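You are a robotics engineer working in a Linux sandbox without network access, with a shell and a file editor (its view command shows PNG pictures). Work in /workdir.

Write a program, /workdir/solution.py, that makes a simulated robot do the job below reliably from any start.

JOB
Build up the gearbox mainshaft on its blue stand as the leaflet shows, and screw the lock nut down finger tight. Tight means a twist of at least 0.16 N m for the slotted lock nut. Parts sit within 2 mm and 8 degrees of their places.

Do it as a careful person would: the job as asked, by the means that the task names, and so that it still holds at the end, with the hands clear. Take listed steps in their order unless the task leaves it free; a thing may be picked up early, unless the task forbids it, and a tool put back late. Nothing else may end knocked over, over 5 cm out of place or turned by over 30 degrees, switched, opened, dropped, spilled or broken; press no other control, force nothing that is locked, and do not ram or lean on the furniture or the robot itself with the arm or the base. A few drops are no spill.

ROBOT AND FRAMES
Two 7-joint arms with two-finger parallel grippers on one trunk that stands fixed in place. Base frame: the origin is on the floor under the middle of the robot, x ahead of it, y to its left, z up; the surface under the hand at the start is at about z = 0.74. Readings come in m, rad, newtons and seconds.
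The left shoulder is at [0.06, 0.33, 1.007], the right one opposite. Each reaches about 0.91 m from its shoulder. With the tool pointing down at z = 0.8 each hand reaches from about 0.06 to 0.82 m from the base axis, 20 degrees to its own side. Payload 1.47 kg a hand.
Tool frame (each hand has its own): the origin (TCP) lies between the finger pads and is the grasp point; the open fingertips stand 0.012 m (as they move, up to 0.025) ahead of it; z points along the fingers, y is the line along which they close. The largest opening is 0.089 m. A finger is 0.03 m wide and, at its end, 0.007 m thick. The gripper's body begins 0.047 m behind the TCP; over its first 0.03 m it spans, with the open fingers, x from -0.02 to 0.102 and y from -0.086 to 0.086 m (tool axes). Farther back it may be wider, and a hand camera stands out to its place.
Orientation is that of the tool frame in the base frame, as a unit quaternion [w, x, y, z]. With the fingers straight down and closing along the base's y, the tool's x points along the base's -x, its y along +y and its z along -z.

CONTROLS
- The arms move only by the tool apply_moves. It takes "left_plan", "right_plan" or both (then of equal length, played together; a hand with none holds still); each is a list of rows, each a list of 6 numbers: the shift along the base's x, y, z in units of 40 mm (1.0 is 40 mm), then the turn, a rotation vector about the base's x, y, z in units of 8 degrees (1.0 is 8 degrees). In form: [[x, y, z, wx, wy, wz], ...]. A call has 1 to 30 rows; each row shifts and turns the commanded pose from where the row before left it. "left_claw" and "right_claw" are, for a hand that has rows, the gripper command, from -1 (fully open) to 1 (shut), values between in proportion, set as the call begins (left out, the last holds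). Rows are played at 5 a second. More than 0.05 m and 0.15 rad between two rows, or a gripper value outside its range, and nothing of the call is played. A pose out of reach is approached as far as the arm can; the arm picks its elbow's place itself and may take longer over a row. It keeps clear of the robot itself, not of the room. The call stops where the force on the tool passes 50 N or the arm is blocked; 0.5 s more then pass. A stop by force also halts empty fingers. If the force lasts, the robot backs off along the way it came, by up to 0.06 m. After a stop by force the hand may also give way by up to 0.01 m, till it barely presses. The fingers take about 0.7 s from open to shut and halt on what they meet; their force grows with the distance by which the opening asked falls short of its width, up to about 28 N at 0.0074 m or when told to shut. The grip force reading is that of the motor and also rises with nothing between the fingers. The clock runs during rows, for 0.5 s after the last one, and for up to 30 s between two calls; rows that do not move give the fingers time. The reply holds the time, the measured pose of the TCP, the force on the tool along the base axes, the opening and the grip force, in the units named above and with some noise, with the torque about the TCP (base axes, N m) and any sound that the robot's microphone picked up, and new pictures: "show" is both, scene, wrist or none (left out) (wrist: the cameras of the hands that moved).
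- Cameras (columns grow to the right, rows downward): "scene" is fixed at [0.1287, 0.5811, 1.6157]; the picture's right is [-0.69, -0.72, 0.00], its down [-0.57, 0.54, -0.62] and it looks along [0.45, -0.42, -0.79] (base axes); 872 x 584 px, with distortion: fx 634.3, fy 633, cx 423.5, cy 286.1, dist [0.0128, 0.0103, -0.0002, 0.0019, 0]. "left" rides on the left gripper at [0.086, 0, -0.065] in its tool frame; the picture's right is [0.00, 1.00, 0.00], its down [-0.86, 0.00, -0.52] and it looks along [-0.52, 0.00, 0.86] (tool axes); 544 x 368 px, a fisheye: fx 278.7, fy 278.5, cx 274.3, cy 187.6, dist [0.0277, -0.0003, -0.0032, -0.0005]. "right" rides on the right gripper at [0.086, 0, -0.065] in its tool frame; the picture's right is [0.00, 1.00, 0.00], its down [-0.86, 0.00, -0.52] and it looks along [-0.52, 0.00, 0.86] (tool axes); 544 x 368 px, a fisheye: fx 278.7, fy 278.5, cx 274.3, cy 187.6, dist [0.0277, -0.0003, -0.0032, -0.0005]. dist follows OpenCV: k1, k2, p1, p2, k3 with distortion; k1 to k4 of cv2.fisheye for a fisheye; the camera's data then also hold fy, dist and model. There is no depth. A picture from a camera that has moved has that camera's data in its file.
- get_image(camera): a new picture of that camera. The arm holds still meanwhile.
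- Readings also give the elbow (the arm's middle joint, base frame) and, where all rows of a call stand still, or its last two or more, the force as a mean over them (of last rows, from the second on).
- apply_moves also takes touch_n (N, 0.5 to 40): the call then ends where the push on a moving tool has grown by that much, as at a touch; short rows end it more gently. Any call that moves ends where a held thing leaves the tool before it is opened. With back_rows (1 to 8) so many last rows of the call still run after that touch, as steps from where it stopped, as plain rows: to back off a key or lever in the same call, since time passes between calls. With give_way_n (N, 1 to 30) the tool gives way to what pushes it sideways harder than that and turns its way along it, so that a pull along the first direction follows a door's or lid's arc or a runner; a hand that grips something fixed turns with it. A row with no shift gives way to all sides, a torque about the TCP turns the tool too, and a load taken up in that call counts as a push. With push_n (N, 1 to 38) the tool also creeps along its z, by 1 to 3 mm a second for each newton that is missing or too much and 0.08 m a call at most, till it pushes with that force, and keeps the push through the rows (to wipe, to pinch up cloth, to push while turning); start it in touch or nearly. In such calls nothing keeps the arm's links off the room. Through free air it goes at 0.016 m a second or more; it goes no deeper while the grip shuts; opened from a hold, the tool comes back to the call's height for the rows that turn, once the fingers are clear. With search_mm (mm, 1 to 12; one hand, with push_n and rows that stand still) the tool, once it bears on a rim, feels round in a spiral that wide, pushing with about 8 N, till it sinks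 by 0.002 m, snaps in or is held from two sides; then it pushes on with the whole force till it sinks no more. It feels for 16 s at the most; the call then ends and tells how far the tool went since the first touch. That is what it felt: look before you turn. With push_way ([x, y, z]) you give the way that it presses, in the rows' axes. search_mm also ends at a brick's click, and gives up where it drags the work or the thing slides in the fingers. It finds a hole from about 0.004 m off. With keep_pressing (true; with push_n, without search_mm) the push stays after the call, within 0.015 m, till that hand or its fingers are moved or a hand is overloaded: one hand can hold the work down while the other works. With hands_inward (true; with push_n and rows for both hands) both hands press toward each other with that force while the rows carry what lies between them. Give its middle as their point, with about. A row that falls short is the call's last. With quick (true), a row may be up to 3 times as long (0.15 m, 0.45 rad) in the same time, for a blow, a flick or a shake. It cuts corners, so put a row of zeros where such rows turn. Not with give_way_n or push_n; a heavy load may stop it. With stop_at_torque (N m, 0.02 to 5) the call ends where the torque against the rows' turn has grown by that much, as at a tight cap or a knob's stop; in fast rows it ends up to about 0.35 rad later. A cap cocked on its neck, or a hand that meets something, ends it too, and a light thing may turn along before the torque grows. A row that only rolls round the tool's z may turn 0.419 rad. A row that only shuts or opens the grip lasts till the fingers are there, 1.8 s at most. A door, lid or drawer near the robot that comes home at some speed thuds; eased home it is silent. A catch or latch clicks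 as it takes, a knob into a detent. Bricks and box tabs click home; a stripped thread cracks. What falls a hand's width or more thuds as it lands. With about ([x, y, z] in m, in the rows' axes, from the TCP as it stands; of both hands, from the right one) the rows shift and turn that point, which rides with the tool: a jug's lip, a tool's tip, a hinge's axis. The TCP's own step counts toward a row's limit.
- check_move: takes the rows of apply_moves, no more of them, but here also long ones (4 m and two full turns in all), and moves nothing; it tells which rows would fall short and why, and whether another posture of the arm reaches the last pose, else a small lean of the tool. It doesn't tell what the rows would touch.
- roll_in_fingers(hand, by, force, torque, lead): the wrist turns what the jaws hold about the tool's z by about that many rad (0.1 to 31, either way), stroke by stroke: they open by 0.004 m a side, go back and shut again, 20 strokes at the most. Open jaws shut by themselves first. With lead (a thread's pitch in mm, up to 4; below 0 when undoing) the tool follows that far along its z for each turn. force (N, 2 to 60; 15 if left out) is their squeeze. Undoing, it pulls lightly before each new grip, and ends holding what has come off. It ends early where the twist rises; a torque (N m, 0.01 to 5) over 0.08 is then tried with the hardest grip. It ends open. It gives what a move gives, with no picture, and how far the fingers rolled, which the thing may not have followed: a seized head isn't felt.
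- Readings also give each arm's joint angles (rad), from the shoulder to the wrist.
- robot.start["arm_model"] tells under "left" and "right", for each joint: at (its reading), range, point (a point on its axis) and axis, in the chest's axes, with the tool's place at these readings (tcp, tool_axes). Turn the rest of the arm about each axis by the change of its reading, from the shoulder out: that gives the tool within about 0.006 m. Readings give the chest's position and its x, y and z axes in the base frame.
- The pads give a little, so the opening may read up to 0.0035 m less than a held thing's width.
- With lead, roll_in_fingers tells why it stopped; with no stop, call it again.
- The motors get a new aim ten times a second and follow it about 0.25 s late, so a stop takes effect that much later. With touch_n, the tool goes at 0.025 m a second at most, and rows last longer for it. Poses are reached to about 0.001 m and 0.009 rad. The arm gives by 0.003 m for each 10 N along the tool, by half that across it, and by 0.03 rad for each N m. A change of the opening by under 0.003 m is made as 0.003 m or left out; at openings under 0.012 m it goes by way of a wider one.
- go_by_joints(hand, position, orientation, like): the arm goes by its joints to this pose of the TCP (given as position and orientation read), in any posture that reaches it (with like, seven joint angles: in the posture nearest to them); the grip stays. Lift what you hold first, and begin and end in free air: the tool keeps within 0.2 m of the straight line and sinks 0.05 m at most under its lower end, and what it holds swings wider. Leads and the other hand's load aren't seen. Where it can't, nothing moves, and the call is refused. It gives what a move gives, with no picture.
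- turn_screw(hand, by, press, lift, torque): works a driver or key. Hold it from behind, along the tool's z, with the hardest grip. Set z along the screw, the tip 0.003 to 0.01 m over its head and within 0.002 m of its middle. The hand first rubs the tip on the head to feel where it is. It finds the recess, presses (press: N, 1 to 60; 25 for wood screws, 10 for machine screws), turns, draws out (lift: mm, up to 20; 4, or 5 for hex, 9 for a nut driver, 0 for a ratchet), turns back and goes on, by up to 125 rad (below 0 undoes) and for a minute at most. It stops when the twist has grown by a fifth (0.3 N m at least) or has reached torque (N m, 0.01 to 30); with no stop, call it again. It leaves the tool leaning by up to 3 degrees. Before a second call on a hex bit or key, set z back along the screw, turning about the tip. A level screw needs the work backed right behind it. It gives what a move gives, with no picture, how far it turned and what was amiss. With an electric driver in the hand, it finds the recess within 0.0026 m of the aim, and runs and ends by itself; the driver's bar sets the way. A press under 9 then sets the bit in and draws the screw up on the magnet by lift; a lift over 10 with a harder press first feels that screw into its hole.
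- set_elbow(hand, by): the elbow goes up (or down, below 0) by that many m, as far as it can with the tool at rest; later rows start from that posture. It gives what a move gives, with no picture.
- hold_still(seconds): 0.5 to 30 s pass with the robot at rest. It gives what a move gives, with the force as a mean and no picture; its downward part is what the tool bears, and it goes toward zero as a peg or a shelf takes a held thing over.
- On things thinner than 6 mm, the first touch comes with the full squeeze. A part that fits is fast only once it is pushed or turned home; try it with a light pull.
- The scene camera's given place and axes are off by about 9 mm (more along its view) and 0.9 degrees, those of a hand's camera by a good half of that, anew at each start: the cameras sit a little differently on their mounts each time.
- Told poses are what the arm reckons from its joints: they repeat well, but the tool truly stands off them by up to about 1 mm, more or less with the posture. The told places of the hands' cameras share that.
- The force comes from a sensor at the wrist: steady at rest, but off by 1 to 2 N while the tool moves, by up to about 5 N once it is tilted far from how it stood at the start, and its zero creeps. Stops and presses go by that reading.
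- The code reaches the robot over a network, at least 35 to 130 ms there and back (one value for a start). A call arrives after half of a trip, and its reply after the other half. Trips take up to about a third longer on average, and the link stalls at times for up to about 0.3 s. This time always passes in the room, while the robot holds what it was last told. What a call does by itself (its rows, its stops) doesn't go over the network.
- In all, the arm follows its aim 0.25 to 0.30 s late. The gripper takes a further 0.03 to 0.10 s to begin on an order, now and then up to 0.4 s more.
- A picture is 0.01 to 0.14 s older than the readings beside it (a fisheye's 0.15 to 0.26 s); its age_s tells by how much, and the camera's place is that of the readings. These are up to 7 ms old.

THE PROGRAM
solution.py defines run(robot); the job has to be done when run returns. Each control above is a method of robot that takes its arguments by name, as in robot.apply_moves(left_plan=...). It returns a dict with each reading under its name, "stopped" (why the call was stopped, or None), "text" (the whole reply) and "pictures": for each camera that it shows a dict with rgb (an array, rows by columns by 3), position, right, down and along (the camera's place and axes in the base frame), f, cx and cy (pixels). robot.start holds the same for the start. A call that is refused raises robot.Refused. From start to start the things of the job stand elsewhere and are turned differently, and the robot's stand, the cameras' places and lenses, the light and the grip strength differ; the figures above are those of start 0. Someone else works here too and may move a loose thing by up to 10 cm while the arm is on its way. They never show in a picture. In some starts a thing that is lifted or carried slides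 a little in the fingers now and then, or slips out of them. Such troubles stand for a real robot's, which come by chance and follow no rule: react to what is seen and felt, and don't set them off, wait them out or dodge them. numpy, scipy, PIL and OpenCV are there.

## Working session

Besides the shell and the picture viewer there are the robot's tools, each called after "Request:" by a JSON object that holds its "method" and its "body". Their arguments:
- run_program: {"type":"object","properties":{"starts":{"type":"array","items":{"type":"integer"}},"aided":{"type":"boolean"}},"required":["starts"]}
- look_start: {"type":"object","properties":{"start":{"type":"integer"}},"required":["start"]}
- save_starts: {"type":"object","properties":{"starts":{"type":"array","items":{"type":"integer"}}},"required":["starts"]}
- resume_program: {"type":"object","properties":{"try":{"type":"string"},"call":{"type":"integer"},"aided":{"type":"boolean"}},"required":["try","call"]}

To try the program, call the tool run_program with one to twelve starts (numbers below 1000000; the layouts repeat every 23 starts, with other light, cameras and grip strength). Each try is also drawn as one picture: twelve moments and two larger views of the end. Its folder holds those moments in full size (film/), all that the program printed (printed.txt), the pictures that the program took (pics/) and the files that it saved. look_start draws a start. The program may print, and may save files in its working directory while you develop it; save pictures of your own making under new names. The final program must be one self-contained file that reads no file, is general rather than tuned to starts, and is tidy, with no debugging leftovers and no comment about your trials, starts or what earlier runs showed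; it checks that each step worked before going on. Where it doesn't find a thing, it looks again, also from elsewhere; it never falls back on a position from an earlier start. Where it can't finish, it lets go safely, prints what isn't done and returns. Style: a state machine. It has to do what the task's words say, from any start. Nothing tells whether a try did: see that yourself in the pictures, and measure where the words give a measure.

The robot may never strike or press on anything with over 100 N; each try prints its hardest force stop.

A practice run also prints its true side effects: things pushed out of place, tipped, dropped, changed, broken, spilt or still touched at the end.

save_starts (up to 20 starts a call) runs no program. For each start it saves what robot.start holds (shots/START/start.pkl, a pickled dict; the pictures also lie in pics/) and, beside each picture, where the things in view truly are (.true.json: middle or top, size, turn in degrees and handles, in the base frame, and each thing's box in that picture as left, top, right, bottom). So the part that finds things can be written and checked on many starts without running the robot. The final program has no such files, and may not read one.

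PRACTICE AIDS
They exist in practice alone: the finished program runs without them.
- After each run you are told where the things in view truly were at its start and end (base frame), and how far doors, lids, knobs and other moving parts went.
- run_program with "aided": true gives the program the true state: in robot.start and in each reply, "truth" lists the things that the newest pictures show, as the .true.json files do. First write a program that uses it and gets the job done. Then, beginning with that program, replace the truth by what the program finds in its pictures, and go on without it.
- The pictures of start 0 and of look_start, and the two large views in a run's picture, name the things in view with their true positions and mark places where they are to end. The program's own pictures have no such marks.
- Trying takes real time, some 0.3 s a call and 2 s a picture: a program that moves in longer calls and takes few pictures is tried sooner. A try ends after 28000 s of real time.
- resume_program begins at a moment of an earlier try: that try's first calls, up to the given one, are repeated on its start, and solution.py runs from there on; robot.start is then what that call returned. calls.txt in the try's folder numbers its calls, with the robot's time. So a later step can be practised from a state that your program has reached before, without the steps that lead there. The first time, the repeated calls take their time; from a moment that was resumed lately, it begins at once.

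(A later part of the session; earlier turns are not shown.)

```bash
cd /workdir; cat src/g_chart.py src/h_grasp.py
```

```text
# Where the pegs for the thin parts stand on the right-hand board, from its middle.
PEGS = np.array([(0.108, 0.045, 0), (0.108, -0.045, 0), (0.025, -0.045, 0), (-0.110, -0.045, 0)])


def mosaic(views, height):
    """The median tones of all views on a level plane, and how many views show each cell."""
    points = np.dstack([GRID, np.full(GRID.shape[:2], height)])
    layers = np.full((len(views), *points.shape), np.inf, np.float16)
    for layer, view in zip(layers, views):
        tones = view.tones(points)
        shown = (tones[..., 3] > 0) & (np.linalg.norm(points - view.p, axis=-1) < 0.56)
        layer[shown] = tones[shown, :3]
    count = np.isfinite(layers[..., 0]).sum(0)
    layers.sort(0)
    middle = sum(np.take_along_axis(layers, (np.maximum(count - k, 0) // 2)[None, ..., None], 0)[0] for k in (0, 1))
    return np.where(count[..., None] > 0, middle.astype(np.float32) / 2, 0), count


def find_rectangle(chart, half, top, allowed):
    """The prism of about this size along whose outline the chart steps up the most."""
    along = np.linspace(-0.9, 0.9, 16)
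    outline = np.vstack([np.stack([along * 0 + side, along][::order], 1) for side in (-1, 1) for order in (-1, 1)])
    normals = np.trunc(outline)

    def step(x, y, yaw, a, b, reach):
        ends = (outline * np.stack([a, b], 1)[:, None] + reach * np.array([-normals, normals])[:, None]) @ [1, 1j]
        ends = ends * np.exp(1j * yaw)[:, None] + (x + 1j * y)[:, None]
        inner, outer = look_up(chart, np.stack([ends.real, ends.imag], -1))
        return (inner - outer).mean(1)

    places = GRID[::5, ::5][(allowed & (ndimage.uniform_filter(chart, int(min(half) / CELL)) > 0.6))[::5, ::5]]
    if not len(places):
        raise Trouble("the stand or a board is not in sight")
    trials = np.array([(x, y, yaw, *half) for x, y in places for yaw in np.arange(-90, 90, 10) * DEG])
    start = trials[np.argmax(np.hstack([step(*some.T, 0.014) for some in np.array_split(trials, 18)]))]
    change = maximise(lambda trials, soft: step(*(start + trials).T, 0.006 if soft else 0.002),
                      [0.005, 0.005, 0.06, 0.003, 0.003], 12)[1]
    x, y, yaw, a, b = start + change
    return Prism((x, y), top, half=(a, b), yaw=yaw)


def round_things(odd):
    """Places where something round stands out in a chart, and how clearly it does."""
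    x, y = np.mgrid[-22:23, -22:23] * CELL
    radius, sector = np.hypot(x, y), np.arctan2(y, x) // (np.pi / 3) % 6
    response = 0
    for inner, outer in (0.006, 0.016), (0.011, 0.024), (0.019, 0.028), (0.016, 0.031):
        body, around = (radius > inner) & (radius < outer), (radius > outer + 0.004) & (radius < outer + 0.011)
        sectors = np.sort([cv2.filter2D(odd, -1, body * (sector == k) / body.sum() * 6) for k in range(6)], 0)
        inside = 0.5 * sectors.mean(0) + 0.5 * sectors[:2].mean(0)
        response = np.maximum(response, inside - 0.6 * cv2.filter2D(odd, -1, around / around.sum()))
    peaks = (response == ndimage.maximum_filter(response, 15)) & (response > 0.15)
    return sorted(zip(GRID[peaks], response[peaks]), key=lambda site: -site[1])[:60]


@dataclass
class History:
    """What the work so far tells about the bench."""
    bare_pegs: list = field(default_factory=list)
    mistakes: list = field(default_factory=list)    # parts that were not found where a survey had put them
    handled: Kind = None                            # the last kind that was in the fingers, and so may have fallen


class Bench:
    """What stands on the bench: the stand's plate, the boards, tall things, the parts and other small things."""

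    def __init__(self, views, kinds, history):
        tones, count = mosaic(views, BOARD)
        x, y = GRID[..., 0], GRID[..., 1]
        blue = ndimage.grey_closing(np.clip(tones[..., 1] / 0.25 - 2.4, 0, 1), 11)
        self.plate = find_rectangle(blue, (0.045, 0.052), BENCH + 0.013, (count > 1) & (x < 0.8))
        stand, pale = self.plate.beside(GRID), np.clip(tones[..., 1] / 0.3 - 0.3, 0, 1)
        self.boards = [find_rectangle(pale, (0.15, 0.098), BOARD, (stand < 0.3) & (x < 0.75) & (side > 0.1))
                       for side in (y - self.plate.middle[1], self.plate.middle[1] - y)]
        boards = np.minimum(*(board.beside(GRID) for board in self.boards))

        foreign = (pale > 0.5) & (boards > 0.006) & (stand > 0.006) | (count == 0) & ((y > 0.5) | (x > 0.7))
        foreign = ndimage.binary_opening(foreign, np.ones((5, 5)))
        labels, number = ndimage.label(foreign)
        large = ndimage.sum(foreign, labels, np.arange(number + 1)) * CELL ** 2 > 0.007
        tall = ndimage.binary_opening(large[labels], np.ones((9, 9)))
        self.tall = np.float32(CELL * (ndimage.distance_transform_edt(~tall) - ndimage.distance_transform_edt(tall)))

        white, odd = np.median(tones[boards < -0.01], 0), 0
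        for layer in tones, mosaic(views, BENCH + 0.023)[0]:
            share = np.where(abs(boards) < 0.012, np.clip(layer[..., 1] / white[1], 0, 1), boards < 0)[..., None]
            distance = np.linalg.norm((layer - share * white) * ([0.8, 2.5, 5] + share * [1, 0, 0]), axis=-1)
            odd = odd + np.clip(distance - 0.18, 0, 0.6)
        clear = (self.tall > np.where(y > 0.6, 0.03, 0.008)) & (stand > 0.002) & (x > 0.23) & (x < 0.92)
        self.pegs = (PEGS @ rot(UP * self.boards[1].yaw).T)[:, :2] + self.boards[1].middle
        sites = [site for site in round_things(np.float32(odd * clear)) if not self.on_peg(site[0])]
        sites += [(peg, 0.5) for peg in self.pegs]
        self.parts = self.identify(views, sites, kinds, history)
        self.clutter = [Prism(site, BENCH + 0.024, 0.013) for site, _ in sites
                        if all(part.prism().beside(site) > 0.008 for part in self.parts)]

    def on_peg(self, place):
        return np.linalg.norm(self.pegs - place[:2], axis=1).min() < 0.012

    def identify(self, views, sites, kinds, history):
        """Shares out the sites among the parts, so that all together fit best."""
        fits = []
        for site, clearness in sites:
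            place = np.array([*site, BENCH + 0.02])
            near = nearest(views, place)
            if len(near) < 2:
                continue
            crops = Crops(near[:5], place)
            for kind in dict.fromkeys(kinds):
                part = crops.search(kind, site, kind is history.handled)
                crooked = 0 if part.lying else min(part.tilt, 0.5)
                part.score = crops.judge(part) + 0.3 * min(clearness, 0.7) - 0.3 * crooked
                if self.on_peg(part.middle):
                    bare = any(peg.beside(part.middle) < 0 for peg in history.bare_pegs)
                    part.score += 0.25 if kind.thin and not bare else -0.25
                part.score -= 0.25 * (part.kind is not kind and kind is not history.handled)
                part.score -= 0.18 * sum(part.repeats(wrong) for wrong in history.mistakes)
                fits.append((kind, part))
        groups = []
        for kind, part in sorted(fits, key=lambda fit: -fit[1].score):
            group = next((g for g in groups if np.linalg.norm((g[None].middle - part.middle)[:2]) < 0.026), None)
            if group is None:
                groups.append(group := {None: part})
            group.setdefault(kind, part)
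        scores = np.array([[group[kind].score if kind in group else -9 for group in groups] for kind in kinds])
        return [groups[j][kinds[i]] for i, j in zip(*linear_sum_assignment(-scores)) if scores[i, j] > -9]

    def ground(self, part):
        """The height of the level ground that alone bears the part, or None if it is near an edge."""
        radius = part.prism().radius
        board, plate = min(board.beside(part.middle) for board in self.boards), self.plate.beside(part.middle)
        if board < -3 * MM:
            return PEG_SEAT if self.on_peg(part.middle) else BOARD
        return BENCH if min(board, plate) > radius + MM else None
HOVER = 0.055
LEANS = {50 * DEG: 0.0, 58 * DEG: 0.1, 68 * DEG: 0.5, 35 * DEG: 0.5, 18 * DEG: 0.9, 0.0: 0.8}


def pad_point(lean, width, shallow=0.0):
    """The point of the tool, level with the lowest edge of its leaning pads, that goes on a part's axis."""
    ahead = np.clip(3 * MM * (1 / np.tan(lean + 1e-3) - np.tan(lean)), -1.5 * MM, 15 * MM) + shallow
    return np.array([ahead * np.cos(lean) - 0.015, 0, fingertip(width) + ahead * np.sin(lean)])


def room_for_shaft(point, up):
    """How far the shaft may reach past a point of the tool before it meets the palm or the camera."""
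    along = (GRIPPER_BODY - point) @ up
    in_way = np.linalg.norm(GRIPPER_BODY - point - along[:, None] * up, axis=1) < 0.0115
    return along[in_way].min(initial=1.0) - 3 * MM


def upright(held, heading, foot):
    """The pose of the tool that stands the held part upright with its foot at this place."""
    R = aim(heading, 0) @ tilt_to(-held.axis).T
    return foot - R @ held.foot, R


def can_stand(held):
    return angle_between(held.axis, -UP) < max(LEANS) + 5 * DEG


def put_down(held, heading, place):
    """The pose of the tool that stands the held part on this place, on its rim if the hand would be too low."""
    if can_stand(held):
        return upright(held, heading, place)
    axis = aim(heading, 0) @ held.axis
    R = tilt_to(axis * [1, 1, 0]) @ tilt_to(axis).T @ aim(heading, 0)
    return place + UP * held.kind.diameter / 2 - R @ held.middle, R


@dataclass
class Grasp:
    p: np.ndarray
    R: np.ndarray
    opening: float
    held: Part      # the part as it will sit in the fingers
    cost: float

    @property
    def away(self):
        """The way up along the pads."""
        return unit(UP - self.R[:, 1] * self.R[2, 1])


def holds(part):
    """Ways to hold a part: tool axes that will do, the part as it then sits in the fingers, and a cost."""
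    kind, lying = part.kind, part.lying
    if part.lies_flat:
        ways = [(lean, 0.6 * MM, LEANS[lean]) for lean in (50 * DEG, 58 * DEG, 0.0)]
    elif kind.thin:
        ways = [(lean, -3 * MM, cost) for lean, cost in LEANS.items()]
    else:
        ways = [(lean, kind.belt[0] + rise, cost + 100 * rise) for lean, cost in LEANS.items()
                for rise in (3 * MM, 6 * MM, 10 * MM) if kind.belt[0] + rise < kind.belt[1] - 4.5 * MM]
    bearing = np.arctan2(part.axis[1], part.axis[0])
    turns = np.array([rot(UP * (bearing + turn)) for turn in np.arange(36) * 10 * DEG])
    for axis, (lean, rise, cost) in product([part.axis, -part.axis][:1 + (lying and kind.reversible)], ways):
        up = aim(0, lean).T @ UP
        middle = pad_point(lean, kind.diameter, 2.5 * MM * lying) + up * (kind.height / 2 - rise)
        yield tilt_to(axis) @ turns @ aim(0, lean), Part(kind, middle, up), cost
    for R in turns[::9] @ aim(0, 0) if lying else ():
        yield R[None], Part(kind, UP * (fingertip(kind.diameter) - 5 * MM), R.T @ part.axis), 2.0


def plan_grasp(hand, part, room, suits):
    """The best grasp that the hand can reach, or None. Holds that suit the next step come first."""
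    options, margin = [], (0.25 if part.lies_flat else 1.5) * MM
    for (R, held, cost), (slack, extra) in product(holds(part), ((16 * MM, 0), (8 * MM, 0.5))):
        p, opening = part.middle - R @ held.middle, min(held.gripped + slack, WIDEST)
        points = placed(np.vstack([gripper_points(opening), *finger_points(held.gripped)]), p, R)
        free = np.flatnonzero((points[..., 2].min(1) > BENCH + margin) & (TRUNK.beside(points).min(1) > 0.03))
        free = free[room.clearance(points[free], 0.004).min(1) > margin]
        tight = 1 - room.clearance(points[free] + 0.004 * UP, 0.012).min(1) / 0.012
        cost += extra + (0 if suits(held) else 5)
        options += [Grasp(p[i], R[i], opening, held, cost + 2 * squeeze ** 2) for i, squeeze in zip(free, tight)]
    options.sort(key=lambda grasp: grasp.cost)
    best = None
    for first in range(0, len(options), 120):
        some = options[first:first + 120]
        if best and best.cost < some[0].cost:
            break
        p, R = np.array([grasp.p for grasp in some]), np.array([grasp.R for grasp in some])
        q, strain = hand.arm.postures(p, R)
        above, reached = hand.arm.solve(p + HOVER * np.array([grasp.away for grasp in some]), R, q, 14)
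        gap = np.minimum(hand.arm_gaps(q, room), hand.arm_gaps(above, room))
        extra = strain + 0.1 * abs(q - hand.q).max(1) + 20 * np.maximum(0.025 - gap, 0)
        for i in np.flatnonzero(reached & np.isfinite(strain) & (gap > 0.004)):
            some[i].cost += extra[i]
            best = some[i] if best is None or some[i].cost < best.cost else best
    return best
```

```bash
cd /workdir; cat src/i_job.py
```

```text
# Camera x and y, heading and lean of the hand for each picture of the survey.
SURVEY = [(0.56, 0.3, 120, 20), (0.48, 0.5, 90, 20), (0.66, 0.5, 90, 20), (0.66, 0.24, 40, 45), (0.78, 0.3, 0, 10),
          (0.48, 0.3, 0, 10), (0.4, 0.14, -90, 25), (0.62, 0.12, -80, 45), (0.72, 0.04, 0, 20), (0.74, -0.1, -45, 30),
          (0.64, -0.2, -90, 30), (0.48, -0.2, -90, 10), (0.48, 0.0, -150, 30)]
SHAFT_HEIGHT = 0.1765
NUT_PITCH = 1.5
NUT_TORQUE = 0.25
PROBE_LEAN = 64 * DEG
PROBE_OPENING = 0.0205
TWIST, STROKE = 64 * DEG, 13 * DEG
# How far these parts go onto the tip before they are let go, to be pressed or screwed home.
STARTED_AT = {BALL_BEARING: 0.013, LOCK_NUT: 0.007}
ATTEMPTS = 10


class Job:
    """The state machine. Each state is a method that returns the next state, or None at the end."""

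    def __init__(self, robot):
        self.left, self.right = Hand(robot, "left"), Hand(robot, "right")
        self.hand = self.left
        self.bench = self.tip = self.heading = self.part = self.grasp = self.survey_views = self.views = None
        self.feel_error = None      # by how much a felt height reads too high
        self.step = self.attempts = self.surveys = 0
        self.threaded = False       # the present part is, or may be, on the shaft
        self.tight = False          # the nut has stopped the wrist
        self.history = History()

    def run(self):
        state = self.survey
        while state:
            try:
                state = state()
            except Trouble as trouble:
                print(f"{self.kind.name}: {trouble}")
                self.attempts += 1
                state = self.recover
            if state and self.attempts > ATTEMPTS:
                state = self.give_up

    @property
    def kind(self):
        return STEPS[min(self.step, len(STEPS) - 1)][0]

    @property
    def seat(self):
        return BENCH + STEPS[self.step][1]

    @property
    def at_shaft(self):
        return self.tip is not None and np.linalg.norm((self.hand.p - self.tip)[:2]) < 0.035

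    def on_axis(self, height):
        return np.array([*self.tip[:2], height])

    def room(self, without=None, stack=True):
        if self.bench is None:
            return UNEXPLORED
        middle = self.bench.plate.middle if self.tip is None else self.tip
        prisms = [self.bench.plate, Prism(middle, BENCH + 0.042, 0.03), *self.bench.boards, *self.bench.clutter]
        prisms += [peg for peg in self.history.bare_pegs if without is None or peg.beside(without.middle) > 0]
        prisms += [part.prism() for part in self.bench.parts if part is not without]
        if stack:
            prisms += [Prism(middle, BENCH + SHAFT_HEIGHT + 0.007, 0.015)]
            prisms += [Prism(middle, BENCH + seat + kind.height, kind.diameter / 2)
                       for kind, seat in STEPS[:self.step + 1]]
        return Room(prisms, self.bench.tall, middle[1])

    def rest(self, hand):
        hand.travel(*RESTS[hand.side], self.room())

    # Looking

    def survey(self):
        """Photographs the bench, calibrates the camera and finds all that is still to be fitted."""
        self.rest(self.right)
        self.left.grip(WIDEST)
        shift = 0.03 * min(self.surveys, 1) * level(2.4 * self.surveys)
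        self.surveys += 1
        views, room = [], self.room()
        for x, y, heading, lean in SURVEY:
            R = aim(heading * DEG, lean * DEG)
            places = np.array([x, y, 1.08]) - R @ LENS + np.array([shift, 0 * shift])
            q, strain = self.left.arm.postures(places, np.array([R, R]))
            usable = np.isfinite(strain) & (self.left.gaps(q, room) > 0)
            if usable.any():
                self.left.travel(places[usable.argmax()], R, room)
                views.append(self.left.look())
        if self.left.mount is None:
            self.left.mount = calibrate(views)
            for view in views:
                view.remount(self.left.mount)
        self.bench = Bench(views, [kind for kind, _ in STEPS[self.step:]], self.history)
        self.survey_views = views
        return self.gauge_shaft if self.feel_error is None else self.locate

    def gauge_shaft(self):
        """Measures the tip as the camera will see it while threading, and feels the height of the collar."""
        self.tip = np.array([*self.bench.plate.middle, BENCH + SHAFT_HEIGHT])
        self.heading = self.choose_heading()
        R = aim(self.heading, 50 * DEG)
        offset = 0.012 * UP - R @ pad_point(50 * DEG, 0.04)
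        self.left.travel(self.tip + offset + 0.02 * UP, R, self.room())
        for _ in range(4):
            self.left.settle(self.tip + offset, R)
            tip = Part(SHAFT_TIP, self.tip - UP * SHAFT_TIP.height / 2, UP)
            self.tip[:2] = centred(self.left.look(), tip, 2.5 * MM).middle[:2]
            if np.linalg.norm((self.tip - tip.middle)[:2]) < 0.4 * MM:
                break
        error = self.feel_top(0.030, self.tip[2] + 0.004, self.seat - 0.006) - self.seat
        if abs(error) > 4 * MM:
            raise Trouble("the shaft's collar is not where it was expected")
        self.feel_error = error
        self.withdraw()
        return self.locate

    def choose_heading(self):
        """A heading at the shaft from which the hand reaches every seat and can twist a part by one spline."""
        room = self.room(stack=False)
        for heading in np.array([-100, -90, -80, -110, 10, 0, 20]) * DEG:
            poses = [(aim(heading + twist, lean), height) for twist, height in ((0, 0.2), (0, 0.05), (TWIST, 0.08))
                     for lean in (50 * DEG, 68 * DEG)]
            p = np.array([self.on_axis(BENCH + height) - R @ pad_point(50 * DEG, 0.04) for R, height in poses])
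            q, strain = self.left.arm.postures(p, np.array([R for R, _ in poses]))
            if np.isfinite(strain).all() and self.left.arm_gaps(q, room).min() > 0.005:
                return heading
        raise Trouble("the hand cannot work at the shaft")

    def close_looks(self, place):
        """Two pictures of a place from different sides, past the shaft and the tall things."""
        ways = np.vstack([UP * np.cos(slant) + circle(12) * np.sin(slant) for slant in (0.52, 0.75)])
        room = self.room()
        open_sight = room.clearance(place + np.linspace(0.04, 0.2, 17)[:, None, None] * ways).min(0) > 0.012
        steep, views = ways[:, 2] > 0.8, []
        self.left.grip(WIDEST)
        for _ in range(2):
            fresh = open_sight & (angle_between(ways, views[0].p - place) > 0.7 if views else True)
            for distance, usable in (0.19, steep), (0.26, steep), (0.24, ~steep), (0.33, True):
                view = self.left.view_from(place, ways[fresh & usable], distance, room)
                if view:
                    views.append(view)
                    break
        return views

    def doubt(self, part, reason, grave=False):
        """Asks for a new survey, unless the doubt is slight and the last survey found the part again in spite of it."""
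        if grave or not any(part.repeats(wrong) for wrong in self.history.mistakes):
            self.history.mistakes.append(part)
            raise Trouble(reason)

    def measure(self, part, views):
        """Fits the part to the views and lays it level where it stands on level ground."""
        crops = Crops(views, part.middle)
        found = crops.search(self.kind, part.middle, self.kind is self.history.handled)
        if found.kind is part.kind:
            found = max(found, crops.fit(part, 0.001, 0.05, resting), key=lambda fit: fit.score)
        ground = self.bench.ground(found)
        axis = unit(found.axis * [1, 1, 0]) if found.lying else UP
        if ground and angle_between(found.axis, axis) < (25 if part.kind.thin else 10) * DEG:
            flat = Part(found.kind, found.middle + (found.axis - axis) * part.kind.height / 2 * (not found.lying), axis)
            flat = crops.fit(flat.laid_on(ground), (0.002, 0.002, 0.001), 1e-4)
            if abs(flat.low - ground) < 4 * MM or ground == PEG_SEAT:
                found = flat.laid_on(ground)
        if crops.judge(found) < -0.33:
            self.doubt(part, "it is not where it was seen", grave=found.score < 0.09)
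        self.bench.parts[self.bench.parts.index(part)] = self.part = found

    def locate(self):
        """Looks closely at the next part."""
        parts = [part for part in self.bench.parts if part.kind.name == self.kind.name]
        if not parts:
            raise Trouble("it is not in sight")
        part = min(parts, key=lambda part: np.linalg.norm(part.middle - self.tip))
        self.views = (self.close_looks(part.middle) + nearest(self.survey_views, part.middle))[:2]
        self.measure(part, self.views)
        return self.pick

    # Handling

    def suits(self, held):
        """Whether a part that is held like this can be turned over, or lowered before the shaft meets the hand."""
        if held.kind is not self.kind:
            return angle_between(held.axis, -UP) > 45 * DEG
        return can_stand(held) and self.deepest(held) < self.seat + (0.018 if self.step < 3 else 0)

    def deepest(self, held):
        return self.tip[2] - room_for_shaft(held.foot, held.axis)

    def pick(self):
        """Takes the part; the right hand takes what the left cannot reach."""
        grasp = plan_grasp(self.left, self.part, self.room(self.part), self.suits)
        if grasp:
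            self.hover(grasp)
            view = self.left.look()
            self.measure(self.part, self.views + [view])
            latest = Crops([view], self.part.middle)
            again = latest.fit(self.part, (0.003, 0.003, 0.001), 1e-4)
            if np.linalg.norm((again.middle - self.part.middle)[:2]) > 3 * MM or latest.judge(again) < -0.45:
                self.doubt(self.part, "it has moved")
            grasp = plan_grasp(self.left, self.part, self.room(self.part), self.suits)
        if not grasp:
            grasp = plan_grasp(self.right, self.part, self.room(self.part), can_stand)
            if not grasp:
                raise Trouble("neither hand can reach it")
            self.rest(self.left)
            self.hand = self.right
        self.take(grasp)
        if self.hand is self.right or not self.suits(self.hand.held):
            return self.set_aside
        return self.thread if self.hand.held.kind is self.kind else self.turn_over

    def take(self, grasp):
        hand, self.grasp = self.hand, grasp
        self.hover(grasp)
        hand.settle(grasp.p + 0.03 * grasp.away, grasp.R)
        hand.slide(grasp.p - 2 * MM * UP * self.part.lies_flat, grasp.R, step=0.005, touch=5)
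        if np.linalg.norm(hand.p - grasp.p) > 3.5 * MM:
            raise Trouble("the fingers met something on their way down")
        if self.bench.on_peg(self.part.middle):
            self.history.bare_pegs.append(Prism(self.part.middle, BENCH + 0.024, self.kind.bore / 2 + 0.004))
        self.history.handled = self.kind
        self.close_on(hand, Part(self.part.kind, self.part.middle, grasp.R @ grasp.held.axis))
        self.bench.parts.remove(self.part)
        hand.slide(hand.p + HOVER * grasp.away, step=0.008)

    def hover(self, grasp):
        self.hand.grip(grasp.opening)
        self.hand.travel(grasp.p + HOVER * grasp.away, grasp.R, self.room())

    def close_on(self, hand, part):
        """Shuts the fingers on the part, which centres it between them."""
        hand.grip(0)
        held = part.moved(-hand.R.T @ hand.p, hand.R.T)
        if not -(1.8 + 0.4 * part.kind.teeth) * MM < hand.width - held.gripped < MM:
            self.history.mistakes.append(part)
            raise Trouble("the fingers did not close on it")
        square = [1, 0, 1] if held.gripped == part.kind.diameter else [0, 1, 0]
        hand.held = Part(part.kind, held.middle * [1, 0, 1], unit(held.axis * square))

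    def free_place(self, hand):
        """A pose that puts the held part on a free piece of the bench, or else back where it was taken."""
        room = self.room()
        places = box_points((0.34, 0.54), self.tip[1] + np.array([-0.3, 0.3]), (BENCH, BENCH), 0.02)
        cost = np.linalg.norm(places - [0.44, self.tip[1], BENCH], axis=1) - 6 * room.clearance(places, 0.08)
        places = places[np.argsort(cost)[:40]]
        for place in places:
            p, R = map(np.array, zip(*(put_down(hand.held, heading, place) for heading in np.arange(24) * 15 * DEG)))
            q, strain = hand.arm.postures(p, R)
            points = placed(hand.outline(hand.width + 0.016), p + 2 * MM * UP, R)
            free = (room.clearance(points).min(1) > MM) & (TRUNK.beside(points).min(1) > 0.03)
            cost = np.where(free & (hand.arm_gaps(q, room) > 0.01), strain + 0.2 * abs(q - hand.q).max(1), np.inf)
            if not can_stand(hand.held):
                cost = (cost + np.roll(cost, 12)) / 2       # it may have to be taken again from the other side
            if cost.min() < 2:
                return p[cost.argmin()], R[cost.argmin()]
        return self.grasp.p, self.grasp.R

    def set_down(self):
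        hand, held = self.hand, self.hand.held
        p, R = self.free_place(hand)
        hand.travel(p + 0.045 * UP, R, self.room())
        hand.settle(p + 0.02 * UP, R)
        hand.slide(p - 4 * MM * UP, R, step=0.004, touch=4)
        hand.grip(hand.width + 0.016)
        self.part = held.moved(hand.p, hand.R).laid_on(BENCH)
        self.bench.parts.append(self.part)
        hand.slide(hand.p + HOVER * UP)

    def set_aside(self):
        """Puts the part where the left hand can take it well."""
        self.set_down()
        if self.hand is self.right:
            self.rest(self.right)
            self.hand = self.left
        self.attempts += 1
        return self.locate

    def turn_over(self):
        """Stands a gear that is upside down on its rim, and takes it again from the other side."""
        hand = self.left
        hand.held = Part(self.kind, hand.held.middle, -hand.held.axis)
        self.set_down()
        grasp = plan_grasp(hand, self.part, self.room(self.part), can_stand)
        if not grasp:
            raise Trouble("it cannot be reached on its rim")
        self.take(grasp)
        return self.set_aside

    # Work at the shaft

    def look_in_hand(self):
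        """Measures how the part sits in the fingers, in which it may have slid."""
        hand = self.left
        view = hand.look()
        before, pads = hand.held.moved(hand.p, hand.R), hand.R[:, 1]

        def between_pads(kind, middles, axes):
            return -(((middles - before.middle) @ pads) / 0.008) ** 2

        crops = Crops([view], before.middle)
        found = max((crops.fit(before, (shift, shift, 1e-5), 1e-4, between_pads) for shift in (0.001, 0.004)),
                    key=lambda part: part.score)
        hand.held = centred(view, found, MM).moved(-hand.R.T @ hand.p, hand.R.T)

    @property
    def foot(self):
        return self.left.p + self.left.R @ self.left.held.foot

    def thread(self):
        """Brings the part over the tip, works it down as far as the hand can go and lets go."""
        hand = self.left
        hand.travel(*upright(hand.held, self.heading, self.tip + 0.035 * UP), self.room())
        self.threaded = True
        for height in self.tip[2] + 0.012, None, None:
            height = height or self.foot[2] + 0.005
            hand.slide(hand.p + UP * (height - self.foot[2]), step=0.008, touch=None if height > self.tip[2] else 12)
            self.centre()
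            if self.work_down():
                break
        if self.foot[2] > self.tip[2] - 4 * MM:
            hand.slide(hand.p + 0.03 * UP)
            self.threaded = False
            return self.set_aside
        hand.grip(hand.width + 0.016)
        return self.press if self.kind is BALL_BEARING else self.check

    def centre(self):
        """Stands the held part upright on the shaft's axis, at its present height."""
        hand = self.left
        self.look_in_hand()
        p, R = upright(hand.held, self.heading, self.on_axis(self.foot[2]))
        if self.foot[2] > self.tip[2] + 2 * MM:
            hand.settle(p, R)
        else:
            hand.slide(p, R, touch=12)

    def finger_stop(self):
        """The height at which fingers that hold the present part come down on the parts below."""
        wider = [seat + kind.belt[1] for kind, seat in STEPS[:self.step] if kind.diameter > self.kind.diameter - MM]
        return BENCH + max(wider, default=0)

    def release_height(self):
        """How far down the hand is to take the foot of the held part."""
        hand = self.left
        if self.kind in STARTED_AT:
            return self.tip[2] - STARTED_AT[self.kind]
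        under_foot = self.foot[2] - placed(np.vstack(finger_points(hand.width)), hand.p, hand.R)[:, 2].min()
        return max(self.seat, self.deepest(hand.held) + 2 * MM, self.finger_stop() + under_foot)

    def work_down(self):
        """Lowers the held part. Where it catches, the hand presses and twists it to and fro, then feels round."""
        hand, kind, goal = self.left, self.kind, self.release_height()
        span = 2 * np.pi / kind.splines + 4 * DEG if kind.splines else 2 * STROKE
        push = {"push_n": 14 if kind.splines else 5 if kind.thin else 10, "push_way": [0, 0, -1]}
        strokes = int(np.ceil(span / STROKE))
        ways, free, idle = cycle([1] * strokes + [-1] * strokes), True, 0
        for _ in range(60):
            before = self.foot[2]
            if free:
                hand.slide(hand.p + UP * (goal - 2 * MM - before), step=0.005, touch=5)
            elif idle < 2 * strokes:
                rows = [[0, 0, 0, 0, 0, next(ways) * span / strokes / 6 / (8 * DEG)]] * 6
                hand.play(rows, about=(self.foot - hand.p).tolist(), give_way_n=2, **push)
            elif idle == 2 * strokes and kind is not BALL_BEARING:
                hand.play([[0.0] * 6] * 3, search_mm=3, **push)
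            else:
                break
            sunk = before - self.foot[2]
            if self.foot[2] < goal + 2 * MM:
                return True
            idle = 0 if free or sunk > 0.5 * MM else idle + 1
            free = not free and sunk > 6 * MM
        return self.foot[2] < self.seat + 8 * MM

    def press(self):
        """Presses the ball bearing home with upright fingertips, which twist it to and fro."""
        hand, R = self.left, aim(self.heading, 0)
        self.withdraw()
        hand.travel(self.tip + 0.06 * UP, R, self.room())
        hand.grip(PROBE_OPENING)
        hand.settle(self.tip + UP * (0.018 + fingertip(hand.width)), R)
        hand.slide(self.on_axis(self.seat + fingertip(hand.width)), R, step=0.005, touch=5)
        idle = 0
        for stroke in range(30):
            before = hand.p[2]
            hand.play([[0, 0, 0, 0, 0, 0.5 * (-1) ** stroke]] * 6, push_n=min(18 + 6 * stroke, 36))
            idle = 0 if hand.p[2] < before - 0.3 * MM else idle + 1
            if idle == 2:
                break
        self.withdraw()
        return self.check

    def feel_top(self, opening, start, end):
        """Lowers the fingertips on both sides of the shaft between two heights; gives that at which they stop."""
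        hand = self.left
        R, corner = aim(self.heading, PROBE_LEAN), np.array([-0.015, 0, fingertip(opening)])
        if angle_between(hand.R[:, 2], UP) > 150 * DEG or np.linalg.norm((hand.p - self.tip)[:2]) > 0.04:
            start = self.tip[2] + 0.025
            hand.travel(self.on_axis(start + 0.01) - R @ corner, R, self.room())
        hand.slide(hand.p + UP * max(0, start - placed(corner[None], hand.p, hand.R)[0, 2]), step=0.015)
        hand.settle(self.on_axis(start) - R @ corner, R)
        hand.grip(opening)
        corner[2] = fingertip(hand.width)
        hand.slide(self.on_axis(end) - R @ corner, R, step=0.005, touch=8)
        return (hand.p + hand.R @ corner)[2]

    def withdraw(self):
        hand = self.left
        hand.slide(hand.p + UP * max(0.01, self.tip[2] + 0.035 - placed(hand.outline(), hand.p, hand.R)[:, 2].min()))

    def check(self):
        """Presses on the part and feels whether it sits at its height."""
        hand, kind = self.left, self.kind
        top = self.seat + kind.height
        start = np.clip(hand.p[2] + kind.height - 0.008, top + 0.008, self.tip[2] + kind.height + 0.004)
        felt = self.feel_top(max(kind.bore + 2.5 * MM, PROBE_OPENING), start, top - (0.005 if kind.thin else 0.010))
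        excess = felt - self.feel_error - top
        if excess < -(1.7 if kind.thin else 7) * MM:
            print(f"{kind.name}: it is not on the shaft")
            self.withdraw()
            self.attempts, self.threaded = self.attempts + 1, False
            return self.survey
        print(f"{kind.name}: {excess / MM:+.1f} mm from its seat")
        self.threaded = True
        if excess < 1.5 * MM and (self.tight or kind is not LOCK_NUT):
            self.withdraw()
            self.step, self.attempts, self.threaded = self.step + 1, 0, False
            return self.locate if self.step < len(STEPS) else self.finish
        self.part = Part(kind, self.on_axis(self.seat + excess + kind.height / 2), UP)
        self.attempts += 1
        if kind is LOCK_NUT and self.part.foot[2] < self.tip[2] - 4.5 * MM:
            return self.tighten
        return self.press if kind is BALL_BEARING else self.reseat

    def reseat(self):
        """Takes hold of a part that is stuck on the shaft, frees it and lowers it again."""
        hand, kind = self.left, self.kind
        rise = max(-3 * MM if kind.thin else kind.belt[0] + 3 * MM, self.finger_stop() + 1.5 * MM - self.part.foot[2])
        if rise > kind.belt[1] - 3 * MM:
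            return self.check
        hand.slide(hand.p + 0.006 * UP)
        hand.grip(kind.diameter + 0.016)
        R = aim(self.heading, 58 * DEG)
        p = self.part.foot + rise * UP - R @ pad_point(58 * DEG, kind.diameter)
        hand.settle(p + UP * (kind.height - rise + 0.006), R)
        hand.slide(p, R, step=0.005, touch=5)
        self.close_on(hand, self.part)
        hand.slide(hand.p + 0.003 * UP, step=0.002, touch=15)
        self.centre()
        self.work_down()
        hand.grip(hand.width + 0.016)
        return self.check

    def tighten(self):
        """Rolls the nut down until a new grip turns it no further. One that has jammed is first turned back."""
        hand, foot, opening = self.left, self.part.foot[2], LOCK_NUT.diameter + 0.014
        self.withdraw()
        hand.grip(opening)
        hand.travel(self.tip + 0.06 * UP, aim(self.heading, 0), self.room())
        turns = [-6] * self.tight + [31] * 8
        self.tight = False
        for turn in turns:
            R, lead = tilt_to(-hand.R[:, 2]).T @ hand.R, np.copysign(NUT_PITCH, turn)
            hand.settle(self.on_axis(max(foot, self.seat) + 4 * MM + fingertip(LOCK_NUT.diameter)), R)
            hand.call("roll_in_fingers", hand="left", by=turn, force=15, torque=NUT_TORQUE, lead=float(lead))
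            foot -= lead * MM * hand.rolled / (2 * np.pi)
            self.tight = turn > 0 and "torque" in (hand.stopped or "") and hand.rolled < 0.5
            hand.grip(opening)
            if self.tight:
                break
        self.withdraw()
        return self.check

    # Ends and recovery

    def clear_off(self):
        """Lifts the working hand out of whatever it was doing."""
        hand = self.hand
        low = placed(hand.outline(), hand.p, hand.R)[:, 2].min()
        if not hand.held or self.at_shaft and low < self.tip[2]:
            hand.grip(hand.width + 0.012)
        if self.at_shaft:
            self.withdraw()
        elif low < BENCH + 0.05:
            hand.slide(hand.p + UP * (BENCH + 0.06 - low), step=0.015)

    def recover(self):
        """Sets down what is still held. Feels for a part that may be on the shaft; otherwise looks for it anew."""
        self.clear_off()
        if self.hand.held:
            self.threaded = False
            return self.set_aside
        if self.hand is self.right:
            self.rest(self.right)
            self.hand = self.left
        if self.feel_error is not None and (self.threaded or self.at_shaft or self.attempts == ATTEMPTS // 2):
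            self.left.travel(self.tip + 0.07 * UP, aim(self.heading, PROBE_LEAN), self.room())
            return self.check
        return self.survey

    def finish(self):
        self.rest(self.left)
        print("The mainshaft is built up and the lock nut is tight.")

    def give_up(self):
        """Lets go safely and tells what is left undone."""
        for action in self.clear_off, lambda: self.hand.held and self.set_aside(), lambda: self.rest(self.hand):
            try:
                action()
            except Trouble as trouble:
                print(f"While leaving: {trouble}")
        print("Not done:", ", ".join(kind.name for kind, _ in STEPS[self.step:]))


def run(robot):
    Job(robot).run()
```

```bash
cd /workdir; cat lg.sh; cat dev.py; cat stub.py; cat mkplan.py; cat plans.json | head -c 1500; cat ed.py; ls runs | tail -20
```

```text
#!/bin/bash
# lg.sh run pattern lines
awk -v p="$2" 'index($0,p){f=1} f' /workdir/runs/$1/log.txt | sed -E 's/ +(left|right) joints allow.*//; s/stopped in row [0-9]+ \((left|right) hand\): //; s/the force on the tool changed by as much as was asked.*/TOUCH/; s/\{.d.: //; s/, 0.0, 0.0, 0.0\]/]/; s/l apply_ //' | cut -c1-${4:-260} | head -${3:-60}
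"""Development wrapper: logs calls and compares estimates with the truth (aided runs only)."""
import sys, time, json, pickle, functools, traceback
import built
from built import *
np.set_printoptions(precision=4, suppress=True, linewidth=200)
LOG = open('log.txt', 'w', buffering=1)
def log(*a): print(*a, file=LOG)
class Spy:
    def __init__(s, robot):
        s.r, s.start, s.Refused, s.n, s.truth, s.t, s.np, s.pics = robot, robot.start, robot.Refused, 0, [], 0, 0, []
        s.seen = {}
    def __getattr__(s, name):
        f = getattr(s.r, name)
        def g(**k):
            s.n += 1
            try: r = f(**k)
            except s.Refused as e:
                log(f'  #{s.n} {name} REFUSED {e}'); raise
            if name == 'get_image':
                s.truth = r.get('truth') or []; s.np += 1; s.seen.update({n: [(t['centre'], t.get('tilt'), t.get('yaw')) for t in s.truth if t['name'] == n and 'centre' in t] for n in {t['name'] for t in s.truth}})
                log(f'  #{s.n} image {k["camera"]} (pic {s.np})'); return r
            s.t = r['t']; side = k.get('hand') or ('right' if 'right_plan' in k else 'left')
            a = {x: y for x, y in k.items() if not x.endswith('_plan') and x not in ('hand', 'like', 'orientation', 'position')}
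            pl = k.get(side + '_plan')
            if pl is not None: a['d'] = (np.sum(pl, 0) * [40, 40, 40, 8, 8, 8]).round(1).tolist(); a['n'] = len(pl)
            extra = [f'{x}={r[x]}' for x in r if not x.startswith(("left_", "right_", "chest", "left j", "right j")) and x not in ('t', 'text', 'pictures', 'truth', 'stopped')]
            log(f'  #{s.n} t={s.t:.1f} {side[0]} {name[:6]} {a} -> p={np.array(r[side+"_position"])} w={r[side+"_width"]:.4f} F={np.array(r[side+"_contact_force"])} T={np.array(r[side+"_torque"])}', r['stopped'] or '', *extra)
            return r
        return g
def true_of(spy, name, near):
    c = [t for t in spy.truth if t['name'] == name and 'centre' in t]
    return min(c, key=lambda t: np.linalg.norm(near - t['centre'])) if c else None
def cmp(spy, part):
    t = true_of(spy, part.kind.name, part.middle)
    s = f'{part.kind.name} at {part.middle} tilt {part.tilt/DEG:.1f} score {part.score:.2f}' + ' INV' * (part.kind in UPSIDE_DOWN.values())
    return s + (f' | err {((part.middle-t["centre"])*1e3).round(1)} true tilt {t["tilt"]} yaw {t["yaw"]}' if t else ' | no truth')
def instrument(spy):
    def wrap(cls, name, after=None, before=None):
        if not hasattr(cls, name): return
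        f = getattr(cls, name)
        @functools.wraps(f)
        def g(self, *a, **k):
            if before: before(self, *a)
            try: r = f(self, *a, **k)
            except Trouble as e:
                log(f'!! {name}: {e}'); raise
            if after: after(self, r, *a)
            return r
        setattr(cls, name, g)
    for n in STATES:
        wrap(Job, n, before=lambda j, n=n: log(f'== {n} step {j.step} {j.kind.name} attempts {j.attempts} t={spy.t:.0f} cpu={time.process_time():.0f} real={time.time()-T0:.0f}'))
    wrap(Job, 'measure', lambda j, r, *a: log('   measure', cmp(spy, j.part)))
    wrap(Job, 'look_in_hand', lambda j, r: log('   in hand', cmp(spy, j.left.held.moved(j.left.p, j.left.R)), 'held', j.left.held.middle, j.left.held.axis), lambda j: log('   before ', j.left.held.middle, j.left.held.axis))
    wrap(Job, 'gauge_shaft', lambda j, r: log('   tip', j.tip, 'heading', j.heading / DEG, 'feel', j.feel_error, [t for t in spy.truth if 'shaft' in t['name']][:1]))
    wrap(Job, 'work_down', lambda j, r, *a: log('   foot over seat', round((j.foot[2] - j.seat) * 1e3, 1), r))
    wrap(Job, 'survey', lambda j, r: [log('   found', p.kind.name, p.middle, round(p.tilt / DEG), round(p.score, 2), 'INV' * (p.kind in UPSIDE_DOWN.values())) for p in j.bench.parts] + [log('   truly', spy.seen.get(j.kind.name))])
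    pg = built.plan_grasp
    def plan(*a, **k):
        g = pg(*a, **k)
        log('   grasp', a[0].side, g and f'lean {np.arctan2(g.held.axis[0],-g.held.axis[2])/DEG:.0f} open {g.opening:.3f} cost {g.cost:.2f} p {g.p} y {g.R[:,1].round(2)}'); return g
    built.plan_grasp = plan
STATES = [n for n in 'survey gauge_shaft locate pick set_aside turn_over thread press check reseat tighten recover finish give_up'.split()]
T0 = time.time()
def inject(spy):
    import os, random
    plans = json.load(open('/workdir/plans.json')) if os.path.exists('/workdir/plans.json') else {}
    key = ','.join(f'{x:.4f}' for x in spy.start['left_position'] + spy.start['right_position'])
    plan = {int(k): list(v) for k, v in plans.get(key, {}).items()}
    log('plan', plan); rnd = random.Random(key); thread = Job.thread
    def injected(j):
        if j.step == plans.get('stop', {}).get(key): j.set_down(); log('STOP'); return None
        if not plan.get(j.step): return thread(j)
        what, h = plan[j.step].pop(0), j.left
        log('** inject', what, j.kind.name)
        if what == 'drop':
            jump, stages = h.jump, []
            q0 = h.q; h.jump = lambda *a: stages.append(a)
            h.travel(*upright(h.held, j.heading, j.tip + 0.035 * UP), j.room()); del h.jump
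            for a in stages[:rnd.randint(1, max(1, len(stages) - 1))]: jump(*a)
            log('** dropping at', h.p); h.play([[0.] * 6], left_claw=float(max(-1, 1 - 2 * (h.width + .006) / WIDEST))); h.held = None
        else:
            if what == 'rim': h.held = Part(j.kind, h.held.middle, -h.held.axis)
            if what == 'invert': j.turn_over()
            j.set_down()
        raise Trouble('injected')
    Job.thread = injected
def run(robot):
    spy = Spy(robot); instrument(spy); inject(spy)
    try: built.run(spy)
    except Exception:
        log(traceback.format_exc()); raise
    log(f'END t={spy.t:.0f} cpu={time.process_time():.0f} real={time.time()-T0:.0f}')
import sys
sys.path.insert(0,'/workdir')
from dev import run
import pickle,json
def write(plans,stop={}):
    out={'stop':{}}
    for s,p in plans.items():
        st=pickle.load(open(f'shots/{s}/start.pkl','rb')); key=','.join(f'{x:.4f}' for x in list(st['left_position'])+list(st['right_position']))
        assert key not in out,(s,key); out[key]=p
        if s in stop: out['stop'][key]=stop[s]
    json.dump(out,open('plans.json','w'))
{"stop": {}, "0.3643,0.1440,1.1807,0.3640,-0.1459,1.1906": {"2": ["invert"], "4": ["rim"], "8": ["invert"], "12": ["flat"]}, "0.3808,0.0932,1.1705,0.3409,-0.1930,1.1828": {"0": ["flat"], "2": ["invert"], "5": ["rim"], "13": ["invert"]}, "0.3715,0.1254,1.1268,0.3609,-0.1512,1.1502": {"3": ["flat"], "8": ["invert"], "9": ["rim"], "12": ["flat"]}, "0.3762,0.1086,1.1174,0.3483,-0.1788,1.1006": {"2": ["rim"], "8": ["rim"], "10": ["rim"], "13": ["rim"]}, "0.3727,0.1192,1.1777,0.4137,-0.2636,1.1620": {"0": ["drop"], "2": ["drop"], "4": ["drop"], "6": ["drop"], "8": ["drop"], "10": ["drop"], "12": ["drop"]}, "0.3795,0.0963,1.1751,0.3203,-0.2254,1.1539": {"1": ["drop"], "3": ["drop"],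 "5": ["drop"], "7": ["drop"], "9": ["drop"], "11": ["drop"], "13": ["drop"]}, "0.3643,0.1430,1.1259,0.3260,-0.2174,1.1503": {"2": ["drop"], "4": ["drop"], "5": ["drop"], "8": ["drop"], "9": ["drop"], "10": ["drop"], "11": ["drop"], "12": ["drop"], "13": ["drop"]}, "0.3612,0.1517,1.1231,0.3695,-0.1302,1.1530": {"6": ["drop"], "7": ["drop"], "8": ["drop"], "9": ["drop"], "10": ["drop"], "11": ["drop"], "12": ["drop"], "13": ["drop"]}}def sub(p,*pairs):
    s=open(p).read()
    for a,b in pairs:
        assert s.count(a)==1,(p,a,s.count(a))
        s=s.replace(a,b)
    open(p,'w').write(s)
def between(p,a,b):
    s=open(p).read(); i=s.index(a); return s[i:s.index(b,i)]
024_start51
024_start53
024_start56
024_start62
024_start64
024_start67
025_start100
025_start108
025_start110
025_start94
025_start96
025_start98
027_start115
027_start116
027_start117
027_start118
027_start119
027_start120
027_start121
027_start122
```

```bash
cd /workdir; grep -nE '^(==|!!|\*\*)|truly|synchro' runs/027_start120/log.txt | cut -c1-170 | sed -n '1,400p' | awk 'NR>20' | tail -75
```

```text
811:== pick step 6 brass synchro ring attempts 0 t=872 cpu=109 real=938
814:!! pick: neither hand can reach it
815:== recover step 6 brass synchro ring attempts 1 t=872 cpu=109 real=938
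817:== survey step 6 brass synchro ring attempts 1 t=874 cpu=109 real=939
859:   found brass synchro ring [ 0.5145 -0.4387  0.7444] 5 -0.18 
867:   truly [([0.68, 0.034, 0.75], 164, -109.0), ([0.64, 0.077, 0.81], 0, -138.0)]
868:== locate step 6 brass synchro ring attempts 1 t=923 cpu=122 real=998
873:!! measure: it is not where it was seen
874:!! locate: it is not where it was seen
875:== recover step 6 brass synchro ring attempts 2 t=940 cpu=123 real=1007
878:== survey step 6 brass synchro ring attempts 2 t=943 cpu=123 real=1009
922:   found brass synchro ring [0.6795 0.0342 0.7497] 15 -0.03 
930:   truly [([0.68, 0.034, 0.75], 164, -109.0), ([0.64, 0.077, 0.81], 0, -138.0)]
931:== locate step 6 brass synchro ring attempts 2 t=998 cpu=137 real=1064
940:   measure brass synchro ring at [0.6797 0.0333 0.7501] tilt 15.8 score 0.50 | err [-0.3 -0.7  0.1] true tilt 164 yaw -109.0
941:== pick step 6 brass synchro ring attempts 2 t=1024 cpu=138 real=1080
944:!! pick: neither hand can reach it
945:== recover step 6 brass synchro ring attempts 3 t=1024 cpu=138 real=1080
947:== survey step 6 brass synchro ring attempts 3 t=1025 cpu=138 real=1080
989:   found brass synchro ring [ 0.5687 -0.4526  0.754 ] 30 -0.06 
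997:   truly [([0.68, 0.034, 0.75], 164, -109.0), ([0.64, 0.077, 0.81], 0, -138.0)]
998:== locate step 6 brass synchro ring attempts 3 t=1072 cpu=151 real=1128
1003:   measure brass synchro ring at [ 0.5671 -0.457   0.7593] tilt 48.8 score 0.24 | err [-112.9 -491.     9.3] true tilt 164 yaw -109.0
1004:== pick step 6 brass synchro ring attempts 3 t=1089 cpu=152 real=1139
1014:!! pick: the fingers did not close on it
1015:== recover step 6 brass synchro ring attempts 4 t=1101 cpu=152 real=1150
1019:== survey step 6 brass synchro ring attempts 4 t=1106 cpu=152 real=1153
1060:   found brass synchro ring [0.6793 0.0342 0.7488] 13 -0.17 
1068:   truly [([0.68, 0.034, 0.75], 164, -109.0), ([0.64, 0.077, 0.81], 0, -138.0)]
1069:== locate step 6 brass synchro ring attempts 4 t=1155 cpu=164 real=1208
1078:   measure brass synchro ring at [0.6798 0.0335 0.7494] tilt 13.2 score 0.51 | err [-0.2 -0.5 -0.6] true tilt 164 yaw -109.0
1079:== pick step 6 brass synchro ring attempts 4 t=1178 cpu=164 real=1222
1082:!! pick: neither hand can reach it
1083:== recover step 6 brass synchro ring attempts 5 t=1178 cpu=164 real=1222
1090:== check step 6 brass synchro ring attempts 5 t=1190 cpu=165 real=1230
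1096:== survey step 6 brass synchro ring attempts 6 t=1200 cpu=165 real=1239
1140:   found brass synchro ring [0.6793 0.0342 0.7503] 13 0.11 
1148:   truly [([0.68, 0.034, 0.75], 164, -109.0), ([0.64, 0.077, 0.81], 0, -138.0)]
1149:== locate step 6 brass synchro ring attempts 6 t=1252 cpu=178 real=1293
1158:   measure brass synchro ring at [0.6798 0.0334 0.7498] tilt 15.5 score 0.51 | err [-0.2 -0.6 -0.2] true tilt 164 yaw -109.0
1159:== pick step 6 brass synchro ring attempts 6 t=1275 cpu=179 real=1307
1162:!! pick: neither hand can reach it
1163:== recover step 6 brass synchro ring attempts 7 t=1275 cpu=179 real=1307
1165:== survey step 6 brass synchro ring attempts 7 t=1276 cpu=179 real=1307
1207:   found brass synchro ring [ 0.5536 -0.4502  0.754 ] 29 -0.15 
1215:   truly [([0.68, 0.034, 0.75], 164, -109.0), ([0.64, 0.077, 0.81], 0, -138.0)]
1216:== locate step 6 brass synchro ring attempts 7 t=1325 cpu=187 real=1351
1221:   measure brass synchro ring at [ 0.554  -0.4558  0.7593] tilt 50.1 score 0.20 | err [-126.  -489.8    9.3] true tilt 164 yaw -109.0
1222:== pick step 6 brass synchro ring attempts 7 t=1336 cpu=188 real=1358
1232:!! pick: the fingers did not close on it
1233:== recover step 6 brass synchro ring attempts 8 t=1349 cpu=188 real=1367
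1237:== survey step 6 brass synchro ring attempts 8 t=1354 cpu=188 real=1370
1278:   found brass synchro ring [0.6794 0.0344 0.7495] 15 -0.13 
1286:   truly [([0.68, 0.034, 0.75], 164, -109.0), ([0.64, 0.077, 0.81], 0, -138.0)]
1287:== locate step 6 brass synchro ring attempts 8 t=1400 cpu=198 real=1414
1296:   measure brass synchro ring at [0.6797 0.0334 0.7501] tilt 15.8 score 0.50 | err [-0.3 -0.6  0.1] true tilt 164 yaw -109.0
1297:== pick step 6 brass synchro ring attempts 8 t=1421 cpu=199 real=1426
1300:!! pick: neither hand can reach it
1301:== recover step 6 brass synchro ring attempts 9 t=1421 cpu=199 real=1426
1303:== survey step 6 brass synchro ring attempts 9 t=1422 cpu=199 real=1427
1345:   found brass synchro ring [ 0.6193 -0.4476  0.7569] 38 -0.11 
1353:   truly [([0.68, 0.034, 0.75], 164, -109.0), ([0.64, 0.077, 0.81], 0, -138.0)]
1354:== locate step 6 brass synchro ring attempts 9 t=1471 cpu=208 real=1475
1359:   measure brass synchro ring at [ 0.6202 -0.4469  0.7589] tilt 44.5 score 0.15 | err [ -59.8 -480.9    8.9] true tilt 164 yaw -109.0
1360:== pick step 6 brass synchro ring attempts 9 t=1484 cpu=208 real=1482
1371:!! pick: the fingers did not close on it
1372:== recover step 6 brass synchro ring attempts 10 t=1498 cpu=208 real=1494
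1376:== survey step 6 brass synchro ring attempts 10 t=1502 cpu=208 real=1497
1417:   found brass synchro ring [0.6795 0.0343 0.7492] 13 -0.31 
1425:   truly [([0.68, 0.034, 0.75], 164, -109.0), ([0.64, 0.077, 0.81], 0, -138.0)]
1426:== locate step 6 brass synchro ring attempts 10 t=1552 cpu=216 real=1541
1435:   measure brass synchro ring at [0.6797 0.0335 0.75  ] tilt 15.6 score 0.50 | err [-0.3 -0.5 -0. ] true tilt 164 yaw -109.0
1436:== pick step 6 brass synchro ring attempts 10 t=1570 cpu=217 real=1554
1439:!! pick: neither hand can reach it
1440:== give_up step 6 brass synchro ring attempts 11 t=1570 cpu=217 real=1554
```

```bash
cd /workdir; grep -h -B1 -E '^!! .*slipped' runs/*/log.txt | grep -v '^--' | cut -c1-150 | awk '!/^!!/{a=$0} /^!!/{if(a!=""){match(a,/p=\[[^]]*\]/); print substr(a,RSTART,RLENGTH), $0; a=""}}' | sort | uniq | head -50; grep -c slipped runs/025*/printed.txt
```

```text
 !! work_down: the slotted lock nut slipped out of the fingers
p=[0.5214 0.1306 0.8816] !! thread: the medium gear slipped out of the fingers
p=[0.5266 0.3868 0.8333] !! pick: the splined hub slipped out of the fingers
p=[0.54   0.1265 0.8238] !! pick: the medium gear slipped out of the fingers
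p=[0.5894 0.2876 0.8203] !! pick: the medium gear slipped out of the fingers
p=[0.6415 0.1878 0.9211] !! work_down: the bronze thrust washer slipped out of the fingers
p=[0.7098 0.2698 0.8538] !! thread: the slotted lock nut slipped out of the fingers
p=[0.7306 0.1363 0.8064] !! pick: the ball bearing slipped out of the fingers
p=[0.7428 0.1606 0.8177] !! pick: the grooved sleeve slipped out of the fingers
p=[0.7475 0.1603 0.8291] !! pick: the grooved sleeve slipped out of the fingers
p=[0.7571 0.1479 0.9089] !! thread: the brass synchro ring slipped out of the fingers
runs/025_start100/printed.txt:0
runs/025_start108/printed.txt:0
runs/025_start110/printed.txt:0
runs/025_start94/printed.txt:2
runs/025_start96/printed.txt:1
runs/025_start98/printed.txt:0
```

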